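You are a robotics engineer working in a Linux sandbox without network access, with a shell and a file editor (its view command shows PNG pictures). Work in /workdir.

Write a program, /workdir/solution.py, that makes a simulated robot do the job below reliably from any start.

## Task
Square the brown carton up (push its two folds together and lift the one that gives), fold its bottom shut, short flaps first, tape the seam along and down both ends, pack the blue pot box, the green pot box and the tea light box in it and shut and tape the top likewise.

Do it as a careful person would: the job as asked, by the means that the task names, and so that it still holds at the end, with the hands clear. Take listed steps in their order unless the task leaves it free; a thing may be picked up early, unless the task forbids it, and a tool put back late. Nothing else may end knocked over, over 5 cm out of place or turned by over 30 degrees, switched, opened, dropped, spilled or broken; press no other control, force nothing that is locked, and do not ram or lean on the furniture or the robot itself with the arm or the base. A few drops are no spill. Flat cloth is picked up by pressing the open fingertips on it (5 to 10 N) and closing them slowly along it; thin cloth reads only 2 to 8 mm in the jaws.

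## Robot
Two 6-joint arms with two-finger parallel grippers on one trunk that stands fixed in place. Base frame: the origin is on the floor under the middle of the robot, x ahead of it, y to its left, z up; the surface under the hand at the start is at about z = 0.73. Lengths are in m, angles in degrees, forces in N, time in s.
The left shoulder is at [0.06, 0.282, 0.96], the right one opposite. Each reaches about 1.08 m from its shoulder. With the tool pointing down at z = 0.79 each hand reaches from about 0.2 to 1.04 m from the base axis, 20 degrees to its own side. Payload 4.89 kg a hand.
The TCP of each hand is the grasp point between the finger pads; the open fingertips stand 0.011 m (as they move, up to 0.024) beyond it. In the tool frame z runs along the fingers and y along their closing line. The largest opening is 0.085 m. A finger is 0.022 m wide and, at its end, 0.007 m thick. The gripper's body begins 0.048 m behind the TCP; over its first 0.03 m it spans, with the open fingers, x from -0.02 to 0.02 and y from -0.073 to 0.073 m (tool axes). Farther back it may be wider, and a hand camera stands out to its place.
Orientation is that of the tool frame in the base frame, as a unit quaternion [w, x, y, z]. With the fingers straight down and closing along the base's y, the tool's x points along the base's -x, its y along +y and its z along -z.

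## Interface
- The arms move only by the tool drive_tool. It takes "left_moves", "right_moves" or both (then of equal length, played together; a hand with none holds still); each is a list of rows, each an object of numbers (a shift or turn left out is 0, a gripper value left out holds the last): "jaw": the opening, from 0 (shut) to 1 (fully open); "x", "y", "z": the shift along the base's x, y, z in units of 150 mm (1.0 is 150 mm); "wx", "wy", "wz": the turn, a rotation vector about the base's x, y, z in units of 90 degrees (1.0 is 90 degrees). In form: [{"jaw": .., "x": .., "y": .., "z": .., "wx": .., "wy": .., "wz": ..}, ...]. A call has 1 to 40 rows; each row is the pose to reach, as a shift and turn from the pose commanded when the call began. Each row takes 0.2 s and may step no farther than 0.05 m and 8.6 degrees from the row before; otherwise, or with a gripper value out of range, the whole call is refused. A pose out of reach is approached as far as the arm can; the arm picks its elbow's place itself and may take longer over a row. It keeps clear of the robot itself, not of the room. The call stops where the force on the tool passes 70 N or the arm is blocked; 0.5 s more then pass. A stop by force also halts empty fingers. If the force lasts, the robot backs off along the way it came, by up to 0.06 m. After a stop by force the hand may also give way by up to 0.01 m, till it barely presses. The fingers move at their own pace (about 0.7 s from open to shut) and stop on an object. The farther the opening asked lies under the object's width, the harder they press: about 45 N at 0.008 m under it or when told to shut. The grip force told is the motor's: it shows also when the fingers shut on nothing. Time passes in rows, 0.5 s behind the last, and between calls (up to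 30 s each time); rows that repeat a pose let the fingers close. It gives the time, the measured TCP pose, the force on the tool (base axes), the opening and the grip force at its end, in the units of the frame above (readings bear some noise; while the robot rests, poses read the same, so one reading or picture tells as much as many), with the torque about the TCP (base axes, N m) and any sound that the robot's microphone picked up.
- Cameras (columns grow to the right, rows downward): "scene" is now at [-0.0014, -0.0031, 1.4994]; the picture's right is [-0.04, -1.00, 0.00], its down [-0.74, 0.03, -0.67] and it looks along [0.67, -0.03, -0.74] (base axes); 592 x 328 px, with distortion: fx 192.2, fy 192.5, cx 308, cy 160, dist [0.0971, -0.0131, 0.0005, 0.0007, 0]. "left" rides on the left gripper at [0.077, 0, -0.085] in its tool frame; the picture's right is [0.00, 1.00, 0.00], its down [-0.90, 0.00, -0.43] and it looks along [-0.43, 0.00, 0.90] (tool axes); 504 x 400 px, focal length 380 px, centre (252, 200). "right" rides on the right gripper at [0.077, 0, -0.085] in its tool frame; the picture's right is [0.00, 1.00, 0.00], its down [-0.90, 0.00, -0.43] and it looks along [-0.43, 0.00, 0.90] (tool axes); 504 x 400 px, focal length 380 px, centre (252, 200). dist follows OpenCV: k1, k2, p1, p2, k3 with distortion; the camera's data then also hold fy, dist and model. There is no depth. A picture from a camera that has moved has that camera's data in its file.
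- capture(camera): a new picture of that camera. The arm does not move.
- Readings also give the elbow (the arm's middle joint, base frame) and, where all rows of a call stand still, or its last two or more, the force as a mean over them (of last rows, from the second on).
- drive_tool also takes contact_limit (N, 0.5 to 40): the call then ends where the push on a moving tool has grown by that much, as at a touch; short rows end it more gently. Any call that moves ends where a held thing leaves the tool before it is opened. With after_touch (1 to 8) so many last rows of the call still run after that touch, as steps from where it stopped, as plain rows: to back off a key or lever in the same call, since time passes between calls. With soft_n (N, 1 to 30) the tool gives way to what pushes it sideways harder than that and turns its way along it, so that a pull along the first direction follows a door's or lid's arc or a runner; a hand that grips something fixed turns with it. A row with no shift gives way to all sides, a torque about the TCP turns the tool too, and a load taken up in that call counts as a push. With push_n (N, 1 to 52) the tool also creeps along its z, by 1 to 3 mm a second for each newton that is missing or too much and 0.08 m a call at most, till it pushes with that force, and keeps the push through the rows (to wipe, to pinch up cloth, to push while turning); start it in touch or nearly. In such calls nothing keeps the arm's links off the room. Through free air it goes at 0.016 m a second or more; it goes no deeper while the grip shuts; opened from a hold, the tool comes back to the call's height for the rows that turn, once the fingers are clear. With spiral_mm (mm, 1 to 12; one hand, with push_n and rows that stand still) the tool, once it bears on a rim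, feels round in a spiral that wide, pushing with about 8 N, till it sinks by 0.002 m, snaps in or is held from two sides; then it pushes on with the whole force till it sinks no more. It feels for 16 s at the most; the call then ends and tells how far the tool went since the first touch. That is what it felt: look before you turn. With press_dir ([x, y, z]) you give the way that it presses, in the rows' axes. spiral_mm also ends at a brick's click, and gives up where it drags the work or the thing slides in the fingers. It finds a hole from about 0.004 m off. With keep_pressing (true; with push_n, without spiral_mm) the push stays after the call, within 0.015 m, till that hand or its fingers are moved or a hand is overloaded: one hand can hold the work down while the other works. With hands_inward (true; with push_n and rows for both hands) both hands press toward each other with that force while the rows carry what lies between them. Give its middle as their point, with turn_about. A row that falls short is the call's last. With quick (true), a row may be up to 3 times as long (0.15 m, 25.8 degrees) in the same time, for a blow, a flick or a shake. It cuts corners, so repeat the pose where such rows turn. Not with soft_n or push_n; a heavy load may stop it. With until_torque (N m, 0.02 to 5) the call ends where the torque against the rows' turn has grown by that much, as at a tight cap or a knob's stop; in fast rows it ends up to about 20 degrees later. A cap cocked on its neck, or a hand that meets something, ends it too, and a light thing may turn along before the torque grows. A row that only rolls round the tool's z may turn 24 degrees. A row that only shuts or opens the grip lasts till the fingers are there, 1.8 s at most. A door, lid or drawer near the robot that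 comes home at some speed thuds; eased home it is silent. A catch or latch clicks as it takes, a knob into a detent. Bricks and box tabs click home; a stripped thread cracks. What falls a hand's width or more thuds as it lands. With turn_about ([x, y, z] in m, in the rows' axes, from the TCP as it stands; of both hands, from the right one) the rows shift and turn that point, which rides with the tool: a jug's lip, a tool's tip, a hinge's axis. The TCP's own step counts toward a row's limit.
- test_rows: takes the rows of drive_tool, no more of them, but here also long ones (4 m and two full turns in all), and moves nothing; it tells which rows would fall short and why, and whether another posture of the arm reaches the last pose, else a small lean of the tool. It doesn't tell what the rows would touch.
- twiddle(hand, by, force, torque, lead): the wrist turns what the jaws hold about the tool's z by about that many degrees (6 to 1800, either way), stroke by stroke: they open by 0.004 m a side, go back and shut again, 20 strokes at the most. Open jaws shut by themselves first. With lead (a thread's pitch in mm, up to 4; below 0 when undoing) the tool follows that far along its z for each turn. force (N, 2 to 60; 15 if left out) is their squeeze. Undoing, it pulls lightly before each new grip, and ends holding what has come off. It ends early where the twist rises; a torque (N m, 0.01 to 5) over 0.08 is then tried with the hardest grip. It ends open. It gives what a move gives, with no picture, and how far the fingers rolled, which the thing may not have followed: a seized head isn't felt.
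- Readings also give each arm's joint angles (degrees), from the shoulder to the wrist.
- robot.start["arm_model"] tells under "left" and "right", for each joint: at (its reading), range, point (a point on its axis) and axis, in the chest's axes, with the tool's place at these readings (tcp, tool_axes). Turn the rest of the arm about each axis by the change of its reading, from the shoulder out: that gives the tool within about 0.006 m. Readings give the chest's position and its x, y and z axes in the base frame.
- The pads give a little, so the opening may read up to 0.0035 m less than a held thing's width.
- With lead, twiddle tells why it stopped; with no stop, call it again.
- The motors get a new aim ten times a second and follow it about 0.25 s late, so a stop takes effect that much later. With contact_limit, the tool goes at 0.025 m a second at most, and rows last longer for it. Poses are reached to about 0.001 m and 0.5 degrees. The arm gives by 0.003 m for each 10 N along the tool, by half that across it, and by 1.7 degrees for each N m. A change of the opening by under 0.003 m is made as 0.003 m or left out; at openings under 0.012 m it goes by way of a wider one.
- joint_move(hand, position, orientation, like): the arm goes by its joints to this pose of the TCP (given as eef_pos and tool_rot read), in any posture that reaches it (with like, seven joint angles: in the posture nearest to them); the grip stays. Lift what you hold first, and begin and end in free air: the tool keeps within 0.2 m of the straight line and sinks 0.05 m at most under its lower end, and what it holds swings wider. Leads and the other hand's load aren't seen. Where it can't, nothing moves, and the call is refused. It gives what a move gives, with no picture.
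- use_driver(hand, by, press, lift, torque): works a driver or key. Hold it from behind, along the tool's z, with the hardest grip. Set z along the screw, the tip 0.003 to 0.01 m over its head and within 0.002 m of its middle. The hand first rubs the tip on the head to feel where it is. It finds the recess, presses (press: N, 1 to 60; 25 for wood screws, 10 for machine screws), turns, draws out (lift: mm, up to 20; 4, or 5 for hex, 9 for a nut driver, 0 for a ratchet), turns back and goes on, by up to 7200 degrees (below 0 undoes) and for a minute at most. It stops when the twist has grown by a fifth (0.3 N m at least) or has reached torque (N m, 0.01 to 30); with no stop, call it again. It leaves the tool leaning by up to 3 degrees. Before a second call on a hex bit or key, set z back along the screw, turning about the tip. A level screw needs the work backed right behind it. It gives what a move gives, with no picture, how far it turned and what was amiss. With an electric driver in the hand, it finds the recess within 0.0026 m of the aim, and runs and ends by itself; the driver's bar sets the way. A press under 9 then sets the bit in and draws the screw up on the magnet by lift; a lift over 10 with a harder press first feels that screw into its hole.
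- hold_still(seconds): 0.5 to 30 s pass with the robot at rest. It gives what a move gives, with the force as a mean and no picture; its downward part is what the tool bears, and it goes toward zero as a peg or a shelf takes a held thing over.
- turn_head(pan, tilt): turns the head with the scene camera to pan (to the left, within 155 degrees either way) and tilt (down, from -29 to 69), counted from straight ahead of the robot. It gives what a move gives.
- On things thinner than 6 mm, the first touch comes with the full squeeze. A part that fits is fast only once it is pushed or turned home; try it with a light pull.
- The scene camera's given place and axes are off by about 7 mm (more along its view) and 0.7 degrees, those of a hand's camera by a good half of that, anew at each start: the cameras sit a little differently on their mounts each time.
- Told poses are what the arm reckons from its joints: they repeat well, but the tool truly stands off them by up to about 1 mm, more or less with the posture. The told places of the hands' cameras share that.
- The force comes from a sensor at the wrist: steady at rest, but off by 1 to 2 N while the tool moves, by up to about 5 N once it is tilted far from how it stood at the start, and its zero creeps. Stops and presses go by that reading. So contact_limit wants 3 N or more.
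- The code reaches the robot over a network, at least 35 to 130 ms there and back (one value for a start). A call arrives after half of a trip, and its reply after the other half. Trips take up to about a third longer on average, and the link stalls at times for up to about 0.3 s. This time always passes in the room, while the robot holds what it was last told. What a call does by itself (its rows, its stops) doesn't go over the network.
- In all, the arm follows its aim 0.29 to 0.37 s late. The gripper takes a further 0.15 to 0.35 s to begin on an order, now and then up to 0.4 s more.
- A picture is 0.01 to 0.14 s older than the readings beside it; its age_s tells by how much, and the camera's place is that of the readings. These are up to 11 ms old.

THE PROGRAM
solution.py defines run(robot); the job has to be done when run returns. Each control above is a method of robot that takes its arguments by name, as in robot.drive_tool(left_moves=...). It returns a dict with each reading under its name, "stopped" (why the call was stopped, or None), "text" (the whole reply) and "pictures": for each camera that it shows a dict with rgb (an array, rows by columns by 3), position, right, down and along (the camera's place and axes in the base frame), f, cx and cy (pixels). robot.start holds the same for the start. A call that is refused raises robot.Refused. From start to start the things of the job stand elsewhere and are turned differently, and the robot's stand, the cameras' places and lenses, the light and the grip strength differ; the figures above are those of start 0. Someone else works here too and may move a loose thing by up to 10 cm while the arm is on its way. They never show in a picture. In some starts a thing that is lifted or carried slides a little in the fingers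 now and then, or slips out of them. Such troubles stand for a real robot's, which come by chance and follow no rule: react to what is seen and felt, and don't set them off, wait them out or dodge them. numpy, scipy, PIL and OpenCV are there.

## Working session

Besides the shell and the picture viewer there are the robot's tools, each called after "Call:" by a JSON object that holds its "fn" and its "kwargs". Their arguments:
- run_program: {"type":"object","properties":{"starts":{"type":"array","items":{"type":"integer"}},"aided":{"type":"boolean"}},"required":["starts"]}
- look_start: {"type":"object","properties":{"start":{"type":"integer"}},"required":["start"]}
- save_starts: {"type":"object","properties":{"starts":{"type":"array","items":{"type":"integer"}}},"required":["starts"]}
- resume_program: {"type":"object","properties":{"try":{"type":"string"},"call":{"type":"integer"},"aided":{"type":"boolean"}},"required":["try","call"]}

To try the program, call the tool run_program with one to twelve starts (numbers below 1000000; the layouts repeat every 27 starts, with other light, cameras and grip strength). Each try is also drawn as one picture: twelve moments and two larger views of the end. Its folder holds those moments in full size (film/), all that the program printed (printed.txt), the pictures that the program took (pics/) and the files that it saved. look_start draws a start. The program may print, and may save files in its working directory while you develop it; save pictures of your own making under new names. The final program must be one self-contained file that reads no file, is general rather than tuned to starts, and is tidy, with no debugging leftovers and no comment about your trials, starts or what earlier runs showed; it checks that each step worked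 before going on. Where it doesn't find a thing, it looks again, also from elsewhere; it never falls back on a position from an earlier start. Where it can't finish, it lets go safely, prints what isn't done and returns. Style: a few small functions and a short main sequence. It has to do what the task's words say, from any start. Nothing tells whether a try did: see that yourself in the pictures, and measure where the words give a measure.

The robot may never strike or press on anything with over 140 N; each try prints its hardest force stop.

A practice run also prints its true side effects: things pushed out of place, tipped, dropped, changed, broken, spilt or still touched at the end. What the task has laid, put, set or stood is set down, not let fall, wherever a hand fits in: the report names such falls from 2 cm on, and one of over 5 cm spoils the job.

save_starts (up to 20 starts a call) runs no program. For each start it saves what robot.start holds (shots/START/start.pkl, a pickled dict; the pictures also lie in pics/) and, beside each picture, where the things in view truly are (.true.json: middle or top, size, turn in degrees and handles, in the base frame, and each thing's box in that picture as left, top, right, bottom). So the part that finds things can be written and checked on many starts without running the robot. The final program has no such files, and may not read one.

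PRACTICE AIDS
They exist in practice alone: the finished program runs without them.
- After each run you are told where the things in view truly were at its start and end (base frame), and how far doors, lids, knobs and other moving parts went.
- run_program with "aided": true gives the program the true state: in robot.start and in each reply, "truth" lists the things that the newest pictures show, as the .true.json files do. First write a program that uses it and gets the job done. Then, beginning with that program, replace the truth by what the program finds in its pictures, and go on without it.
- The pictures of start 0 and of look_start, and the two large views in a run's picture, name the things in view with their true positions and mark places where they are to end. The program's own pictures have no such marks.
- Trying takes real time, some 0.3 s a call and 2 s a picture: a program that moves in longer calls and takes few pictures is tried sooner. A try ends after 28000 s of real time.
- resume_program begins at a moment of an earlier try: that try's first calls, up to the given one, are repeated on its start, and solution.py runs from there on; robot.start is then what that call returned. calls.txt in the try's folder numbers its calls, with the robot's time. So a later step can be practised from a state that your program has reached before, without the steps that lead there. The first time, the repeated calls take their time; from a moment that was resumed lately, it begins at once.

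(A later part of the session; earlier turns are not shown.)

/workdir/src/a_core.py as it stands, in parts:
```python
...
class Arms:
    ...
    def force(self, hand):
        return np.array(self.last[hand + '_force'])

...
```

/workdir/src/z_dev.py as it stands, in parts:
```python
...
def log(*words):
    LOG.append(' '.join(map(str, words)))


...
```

View /workdir/tmp/m.png

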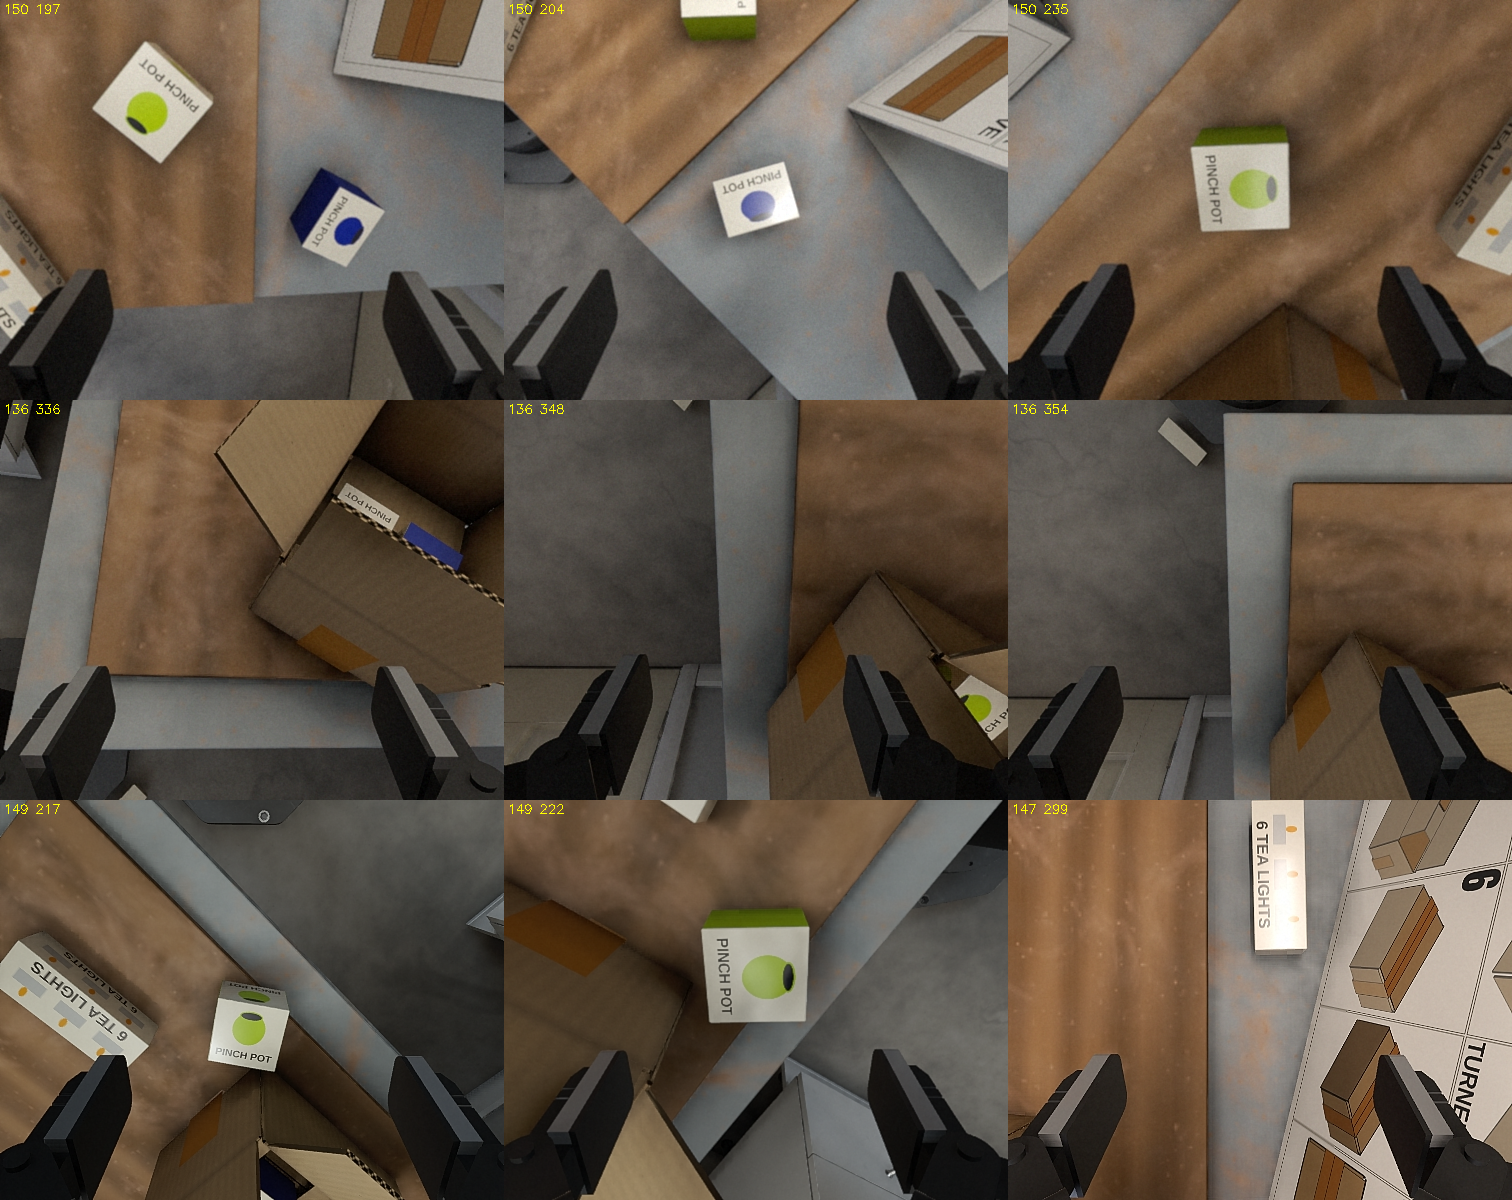

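```bash
cd /workdir; grep -n "tea light" runs/056_start147/log.txt | grep "=>" | cut -c1-150; awk '$1>=44 && $1<=75 || $1>=293' runs/056_start147/log.txt | grep -v feel | sed 's/F\[[^]]*\]//g' | cut -c1-140 | grep -E "^ *[0-9]+ t" | head -50
```

```text
6:   => missing [] {'board': 0.58, 'leaflet': 0.54, 'tape gun': 0.7, 'tea light box': 0.68, 'green pot box': 0.7, 'blue pot box': 0.61, 'flat carton':
71:   => tea light box sup 0.70 moved [-1.4 0.5 0.9 mm -0.1 deg] error [-0.1 1.7 0.9 mm 0.1 deg]  tilt 1 (0) 
91:   => tea light box sup 0.74 moved [-1.0 0.9 2.0 mm -0.0 deg] error [-1.2 2.0 2.0 mm -0.0 deg]  tilt 0 (0) 
95:   => tea light box sup 0.71 moved [0.3 -0.4 -1.0 mm -0.1 deg] error [-0.8 1.6 1.0 mm -0.1 deg]  tilt 1 (0) 
101:   => held tea light box sup 0.65 [ 0.016 -0.466  1.149] False
105:   => held tea light box sup 0.63 [-0.448 -0.216  1.067] False
117:   => tea light box sup 0.70 moved [-1.0 0.5 0.4 mm -0.1 deg] error [0.1 0.2 0.4 mm -0.3 deg]  tilt 1 (0) 
415:   => tea light box sup 0.69 moved [-1.5 0.6 -0.3 mm -0.1 deg] error [-0.5 0.3 -0.3 mm -0.3 deg]  tilt 2 (0) 
448:   => tea light box sup 0.69 moved [96.9 -18.8 -7.3 mm 1.2 deg] error [-0.1 1.2 4.7 mm -0.0 deg]  tilt 1 (0) 
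455:   => tea light box sup 0.66 moved [0.8 -1.5 -2.9 mm 0.9 deg] error [0.7 -0.6 1.8 mm 0.8 deg]  tilt 8 (0) 
 44 t118 square_up>make_room>carry>take>travel x20 R p[ 0.512 -0.145  0.87 ]  w0.0660 g0  
 45 t122 square_up>make_room>carry>take>travel x17 R p[ 0.431 -0.072  0.867]  w0.0660 g0  
 47 t124 square_up>make_room>carry>take x3 R p[ 0.429 -0.071  0.823]  w0.0660 g0  
 48 t126 square_up>make_room>carry>take x3 R p[ 0.429 -0.071  0.783]  w0.0660 g0  
 49 t129 square_up>make_room>carry>take>set_fingers x6 R p[ 0.429 -0.071  0.783]  w0.0412 g11  
 50 t130 square_up>make_room>carry>take x6 R p[ 0.429 -0.072  0.837]  w0.0380 g0 STOP stopped in row 4 (right hand): the held thing left the
 51 t132 square_up>make_room>locate>travel x5 R p[ 0.407 -0.076  0.953]  w0.0852 g0  
 53 t134 square_up>make_room>carry>rest>travel x1 L p[0.45 0.45 1.05]  w0.0852 g0  
 54 t136 square_up>make_room>carry>take>travel x5 R p[ 0.429 -0.071  0.869]  w0.0660 g0  
 56 t139 square_up>make_room>carry>take x4 R p[ 0.429 -0.072  0.823]  w0.0660 g0  
 57 t141 square_up>make_room>carry>take x3 R p[ 0.429 -0.072  0.782]  w0.0660 g0  
 58 t143 square_up>make_room>carry>take>set_fingers x6 R p[ 0.429 -0.072  0.782]  w0.0416 g10  
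 59 t145 square_up>make_room>carry>take x6 R p[ 0.429 -0.072  0.868]  w0.0416 g10  
 61 t151 square_up>make_room>carry>put_down>travel x20 R p[ 0.686 -0.046  0.881]  w0.0416 g11  
 62 t156 square_up>make_room>carry>put_down>travel x17 R p[ 0.856 -0.089  0.855]  w0.0416 g10  
 64 t161 square_up>make_room>carry>put_down x6 R p[ 0.856 -0.089  0.786]  w0.0416 g10  
 71 t171 square_up>make_room>carry>put_down x5 R p[ 0.856 -0.089  0.77 ]  w0.0488 g0  
 72 t172 square_up>make_room>carry>put_down x3 R p[ 0.856 -0.089  0.8  ]  w0.0488 g0  
 73 t173 square_up>make_room>carry>put_down x3 R p[ 0.856 -0.089  0.855]  w0.0488 g0  
 75 t179 square_up>reach_folds>approach>travel x20 L p[0.856 0.309 0.89 ]  w0.0000 g29 R p[ 0.652 -0.007  0.838]  w0.0000 g26  
294 t625 pack>carry>take x4 R p[ 0.856 -0.089  0.81 ]  w0.0664 g0  
295 t627 pack>carry>take x3 R p[ 0.856 -0.089  0.769]  w0.0664 g0  
296 t630 pack>carry>take>set_fingers x6 R p[ 0.856 -0.089  0.769]  w0.0384 g0  
297 t632 pack>carry>take x6 R p[ 0.856 -0.089  0.854]  w0.0384 g0  
298 t634 locate>travel x4 R p[ 0.841 -0.104  0.953]  w0.0852 g0  
300 t638 pack>locate>travel x11 R p[ 0.514 -0.052  1.06 ]  w0.0852 g0  
302 t642 pack>carry>rest>travel x1 L p[0.45 0.45 1.05]  w0.0000 g29  
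303 t645 pack>carry>take>travel x15 R p[ 0.897 -0.046  0.852]  w0.0660 g0  
305 t648 pack>carry>take x5 R p[ 0.898 -0.046  0.851]  w0.0664 g0 right hand out of reach, approached as far as the arm can: row 1 (row 1: j
306 t651 let_go x4 L p[0.45 0.45 1.11]  w0.0000 g29  
307 t653 let_go x4 R p[ 0.896 -0.048  0.873]  w0.0660 g0 right hand out of reach, approached as far as the arm can: row 2 (row 2: joint 3 at
308 t654 let_go x2 R p[ 0.895 -0.048  0.885]  w0.0660 g0 right hand out of reach, approached as far as the arm can: row 1 (row 1: joint 3 at
309 t660 let_go>rest>travel x24 L p[0.45 0.45 1.05]  w0.0000 g29 R p[ 0.45  -0.45   1.049]  w0.0660 g0  
```

```bash
cd /workdir; grep -H -E "=> (blue|green|tea|tape gun|flat|open|shut|half|taped)" runs/04[5-9]_*/log.txt runs/05[36]_*/log.txt | python3 -c "
import sys,re,math
for l in sys.stdin:
    m=re.search(r'runs/(\S+)/log.txt: +=> (.*?) sup (\S+) moved \[(\S+) (\S+) (\S+) mm (\S+) deg\] error (.*)',l)
    if m and math.hypot(float(m[4]),float(m[5]))>25 and not m[1].startswith('056'): print(m[1].replace('start',''),m[2][:9],m[3],m[4],m[5],m[6],m[7],m[8][:46])
" | head -60
```

```text
045_82 blue pot  0.73 -69.2 43.6 2.8 0.2 [-1.7 4.2 2.8 mm -0.6 deg]  tilt 4 (0) 
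045_83 green pot 0.71 -7.7 -61.4 6.8 10.0 [0.9 -3.3 4.2 mm 0.9 deg]  tilt 7 (0) 
045_98 green pot 0.69 -81.2 33.8 1.7 -1.1 [-6.0 1.9 1.7 mm 0.6 deg]  tilt 10 (0) 
047_111 tea light 0.71 33.8 -70.7 2.9 -0.5 [0.8 -0.1 2.9 mm 0.1 deg]  tilt 2 (0) 
047_112 tape gun 0.72 -0.9 25.2 0.0 4.7 [-1.8 0.5 0.0 mm -0.1 deg]  
047_112 tape gun 0.70 29.8 29.8 0.0 -39.4 [-1.8 0.3 0.0 mm -0.9 deg]  
047_115 tape gun 0.59 -63.9 49.3 0.0 -28.1 [57.3 -22.7 0.0 mm 111.5 deg]  
047_123 tape gun 0.66 -89.6 30.7 0.0 4.9 [0.4 2.3 0.0 mm -0.4 deg]  
047_125 tea light 0.65 -2.8 97.6 3.3 2.3 [-1.8 1.7 3.3 mm 1.0 deg]  tilt 3 (0) 
048_115 blue pot  0.73 -50.7 64.3 0.0 -9.7 [-5.0 3.0 0.0 mm -0.3 deg]  tilt 8 (0) 
048_115 tape gun 0.73 3.2 68.2 0.0 -8.1 False  
048_127 blue pot  0.72 35.7 88.9 2.9 -0.4 [1.3 1.8 2.9 mm -0.7 deg]  tilt 3 (0) 
048_133 flat cart 0.35 0.8 -59.8 0.0 -2.3 [1.8 -59.7 0.0 mm -2.4 deg]  []
048_133 flat cart 0.35 -0.2 -58.2 0.0 -2.8 [1.0 -58.8 0.0 mm -3.2 deg]  []
053_140 tape gun 0.72 -32.9 41.9 0.0 5.1 [0.3 1.3 0.0 mm -0.2 deg]  
053_140 green pot 0.72 7.1 25.4 2.5 -14.6 [-0.7 1.8 2.5 mm 0.6 deg]  tilt 1 (0) 
053_141 green pot 0.73 26.6 65.9 1.3 -1.2 [-2.9 2.1 2.3 mm -0.5 deg]  tilt 2 (0) 
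053_141 tape gun 0.70 -77.6 14.2 0.0 17.9 False  
053_143 green pot 0.70 -2.5 -54.8 0.9 0.5 [-0.0 2.6 -3.1 mm 0.3 deg]  tilt 2 (0) 
```

```bash
cd /workdir
cat src/d1_match.py; grep -h -E "=> (blue|green|tea)" runs/04[5-9]_*/log.txt runs/053_*/log.txt | python3 -c "
import sys,re,numpy as np
v=[float(re.search(r'sup (\S+)',l)[1]) for l in sys.stdin if 'sup' in l]; print(len(v),np.percentile(v,[0,0.5,1,3,10,50]))"; grep -h -E "=> (blue|tea)" runs/056_start136/log.txt runs/056_start150/log.txt | tail -22 | cut -c1-100
```

```text
# ---------------------------------------------------------------- matching shapes to pictures
# A shape is a list of convex outlines: frame, corners in that frame, and the tint by which the inside stands out, if any.

WHITE, DARK, RED, WARM, BUFF = (0, 0.3, 0.7), (-0.3, -0.4, -0.3), (1, -1, 0), (1, 0, -1), (-0.8, 1.4, 0)
BY_CHANCE = 0.2


def rectangle(length, width):
    return np.array([[1, 1, 0], [-1, 1, 0], [-1, -1, 0], [1, -1, 0]]) * [length / 2, width / 2, 0]


def circle(radius):
    return radius * np.array([heading(deg) for deg in range(0, 360, 15)])


def hidden(eye, points, outlines):
    """Which points lie behind one of the rectangles."""
    behind = np.zeros(len(points), bool)
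    for frame, corners, _ in outlines:
        if len(corners) == 4:
            a, b = apply(inv(frame), eye), apply(inv(frame), points)
            t = a[2] / (a[2] - b[:, 2] + 1e-12)
            behind |= (t > 0) & (t < 0.995) & (abs(a + t[:, None] * (b - a))[:, :2] < corners[0, :2]).all(axis=1)
    return behind


class View:
    """A picture, the pose of its camera, and the part of it that the balls of the arms leave free."""

    def __init__(self, picture, camera, balls):
        self.camera, self.maps = camera, {}
        self.lens = np.array([[picture['f'], 0, picture['cx']], [0, picture.get('fy', picture['f']), picture['cy']], [0, 0, 1]])
        image = cv2.undistort(np.float32(picture['rgb']) + 20, self.lens, np.array(picture.get('dist', [0.0] * 5)))
        self.colours = np.log(np.maximum(image, 20))
        v, u = np.indices(image.shape[:2])
        rays = np.dstack([u, v, np.ones_like(u)]) @ inv(self.lens).T
        rays = np.float32(rays / norm(rays, axis=2, keepdims=True))
        free = image.min(axis=2) > 19.9
        for centre, radius in zip(apply(inv(camera), balls[:, :3]), balls[:, 3]):
            if norm(centre) > radius:
                free &= rays @ np.float32(centre) < np.sqrt(centre @ centre - radius ** 2)
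        self.free = cv2.erode(np.uint8(free), np.ones((5, 5)), borderValue=0) > 0

    def pixels(self, points):
        """Of points in the camera's frame."""
        return points[..., :2] / np.maximum(points[..., 2:], 0.01) * np.diag(self.lens)[:2] + self.lens[:2, 2]

    def cells(self, points):
        u, v = np.moveaxis(self.pixels(points) + 0.5, -1, 0).astype(int)
        return v.clip(0, self.free.shape[0] - 1), u.clip(0, self.free.shape[1] - 1)

    def ridges(self, tint):
        """For 24 directions, how strong an edge runs across that direction at each pixel, from 0 to 255."""
        grey = self.colours.mean(axis=2, keepdims=True)
        image = self.colours @ np.float32(tint) if tint else 2 * self.colours - grey
        (v, u), found = np.mgrid[-7:8, -7:8], [None] * 24
        for i in range(12):
            c, s = cosd(15 * i), sind(15 * i)
            kernel = (u * c + v * s) * np.exp(-(u * c + v * s) ** 2 / 2.9 - (v * c - u * s) ** 2 / 32)
            step = cv2.filter2D(image, -1, 2 * kernel / abs(kernel).sum())
            for j, size in ((i, step), (i + 12, -step)) if tint else ((i, norm(step, axis=2) / 1.7),):
                ahead, behind = (cv2.warpAffine(size, np.array([[1, 0, k * c], [0, 1, k * s]]), size.shape[::-1]) for k in (1, -1))
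                faint = 0.05 + 3 * np.median(abs(size[::4, ::4]))
                found[j] = np.uint8(255 * size ** 2 / (size ** 2 + faint ** 2)) * (self.free & (size >= np.maximum(ahead, behind).clip(0)))
        return found if tint else found[:12] * 2

    def near_edges(self, tint, blur):
        if (tint, blur) not in self.maps:
            if not blur:
                maps = self.ridges(tint)
            else:
                disc = cv2.getStructuringElement(cv2.MORPH_ELLIPSE, (2 * blur + 1,) * 2)
                maps = [cv2.GaussianBlur(cv2.dilate(one, disc), None, 0.8 * blur) for one in self.near_edges(tint, 0)]
            self.maps[tint, blur] = np.array(maps)
        return self.maps[tint, blur]

    def marks(self, outlines):
        """For each outline, points on its visible edges, and the direction in which the inside lies from each."""
        eye = self.camera[:3, 3]
        for frame, corners, _ in outlines:
            seen_from = inv(self.camera) @ frame
            if corners[:, 2].any():
                corners = corners[cv2.convexHull(np.float32(self.pixels(apply(seen_from, corners))), None, True, False)[:, 0]]
            elif apply(inv(frame), eye)[2] < 0:
                corners = corners[::-1]
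            ring = np.vstack([corners, corners[:1]])
            along = np.r_[0, np.cumsum(norm(np.diff(ring, axis=0), axis=1))]
            step = np.clip(along[-1] / 60, 0.012 * apart(frame, self.camera), 0.012)
            points, ahead = (np.array([np.interp(np.arange(d, along[-1], step) + more, along, axis) for axis in ring.T]).T
                             for d, more in ((step / 2, 0), (step / 2, 1e-4)))
            u, v = (self.pixels(apply(seen_from, ahead)) - self.pixels(apply(seen_from, points))).T
            shown = ~hidden(eye, apply(frame, points), outlines)
            yield points[shown], np.round(np.degrees(np.arctan2(-u, v)) / 15).astype(int)[shown] % 24


class Match:
    """How well shape(values) lies on the edges in the views, for values near the given ones."""

    def __init__(self, views, shape, values):
        outlines, nudged = shape(values), [shape(values + nudge) for nudge in 1e-4 * np.eye(len(values))]
        self.values, self.groups = values, []
        for view in views:
            for i, (points, directions) in enumerate(view.marks(outlines)):
                here, *there = (apply(inv(view.camera) @ some[i][0], points) for some in [outlines] + nudged)
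                if len(points):
                    self.groups.append((view, outlines[i][2], directions, np.float32(here), np.float32((np.array(there) - here) / 1e-4)))

    def look_up(self, trials, tolerance):
        """For each trial and each mark: how near it is to a strong edge, and whether it can be seen."""
        strength, seen = [], []
        for view, tint, directions, points, slopes in self.groups:
            blur = 2 ** int(np.log2(np.clip(tolerance * view.lens[0, 0] / np.median(norm(points, axis=1)), 1, 16)))
            v, u = view.cells(points + np.tensordot(np.float32(trials - self.values), slopes, 1))
            strength.append(view.near_edges(tint, blur)[directions, v, u])
            seen.append(view.free[v, u])
        return np.hstack(strength) / np.float32(255), np.hstack(seen)

    def scores(self, trials, tolerance):
        strength, seen = self.look_up(trials, tolerance)
        return ((strength - BY_CHANCE) * seen).sum(axis=1)

    def supports(self, trials, tolerance):
        """The mean strength of the edges under the marks that can be seen; less where only a few can."""
        strength, seen = self.look_up(trials, tolerance)
        return (strength * seen).sum(axis=1) / (seen.sum(axis=1) + 25)

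    def support(self):
        return self.supports(self.values[None], 0.002)[0]


def refined(views, shape, start, spread):
    """The match near the start values, found by ever narrower random trials."""
    values, scatter = np.array(start, float), np.diag(spread) ** 2
    for tolerance in (0.008, 0.004, 0.002, 0.001):
        match = Match(views, shape, values)
        for _ in range(4):
            trials = CHANCE.multivariate_normal(values, scatter, 400)
            scores = match.scores(trials, tolerance) - 0.5 * (((trials - start) / spread) ** 2).sum(axis=1)
            leading = trials[np.argsort(-scores)[:40]]
            values, scatter = leading.mean(axis=0), 1.5 * np.cov(leading.T) + np.diag(spread) ** 2 * (10 * tolerance) ** 2
    return Match(views, shape, values)


def searched(views, shape, spread, reach, yaws, step):
    """Matches at the most likely places; the first values are x, y and yaw."""
    xs, ys = (np.array_split(np.arange(-r, r, step), int(r / step / 16) + 1) for r in np.broadcast_to(reach, 2))
    tiles = [np.pad(list(itertools.product(x, y, [yaw])), [(0, 0), (0, len(spread) - 3)]) for x in xs for y in ys for yaw in yaws]
    supports = np.hstack([Match(views, shape, tile.mean(axis=0)).supports(tile, 1.3 * step) for tile in tiles])
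    trials, found = np.vstack(tiles), []
    for _ in range(2 + len(xs)):
        start = trials[np.argmax(supports)]
        supports[(norm(trials[:, :2] - start[:2], axis=1) < 4 * step) & (abs(trials[:, 2] - start[2]) < 100)] = 0
        found.append(refined(views, shape, start, spread))
    return found
341 [0.53  0.611 0.63  0.652 0.68  0.7  ]
   => tea light box sup 0.55 moved [-1.1 -1.8 1.0 mm 0.1 deg] error False  tilt 0 (None) 
   => tea light box NOT FOUND
   => tea light box NOT FOUND
   => tea light box sup 0.58 moved [119.5 -133.9 -6.8 mm -90.1 deg] error False  tilt 6 (None) 
   => tea light box sup 0.60 moved [9.9 -0.8 -7.1 mm -0.8 deg] error False  tilt 5 (None) 
   => tea light box sup 0.57 moved [-0.4 -4.9 -1.5 mm 0.2 deg] error False  tilt 7 (None) 
   => tea light box sup 0.51 moved [-0.2 4.2 -7.5 mm 0.1 deg] error False  tilt 4 (None) 
   => tea light box sup 0.57 moved [0.0 -2.4 -1.8 mm -0.2 deg] error False  tilt 8 (None) 
   => tea light box sup 0.53 moved [0.7 4.6 -11.1 mm 0.1 deg] error False  tilt 4 (None) 
   => blue pot box sup 0.70 moved [-1.5 -6.8 1.8 mm -1.5 deg] error [0.6 -1.4 1.8 mm -0.2 deg]  tilt
   => blue pot box sup 0.57 moved [1.7 -58.4 -3.6 mm -22.5 deg] error [-3.4 5.8 2.4 mm -3.7 deg]  ti
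   => blue pot box NOT FOUND
   => blue pot box NOT FOUND
   => blue pot box sup 0.54 moved [160.0 -23.3 44.1 mm -12.6 deg] error [156.6 -32.3 46.5 mm -16.3 d
   => blue pot box NOT FOUND
   => blue pot box NOT FOUND
   => blue pot box sup 0.55 moved [-15.3 5.3 -15.7 mm 1.5 deg] error [20.9 163.5 30.8 mm -14.8 deg] 
   => blue pot box NOT FOUND
   => blue pot box sup 0.54 moved [18.1 -4.2 1.6 mm -1.4 deg] error [-149.8 7.2 32.4 mm -16.2 deg]  
   => blue pot box NOT FOUND
   => blue pot box sup 0.52 moved [6.9 3.4 3.7 mm -0.7 deg] error [-145.8 6.5 36.0 mm -16.9 deg]  ti
   => blue pot box NOT FOUND
```

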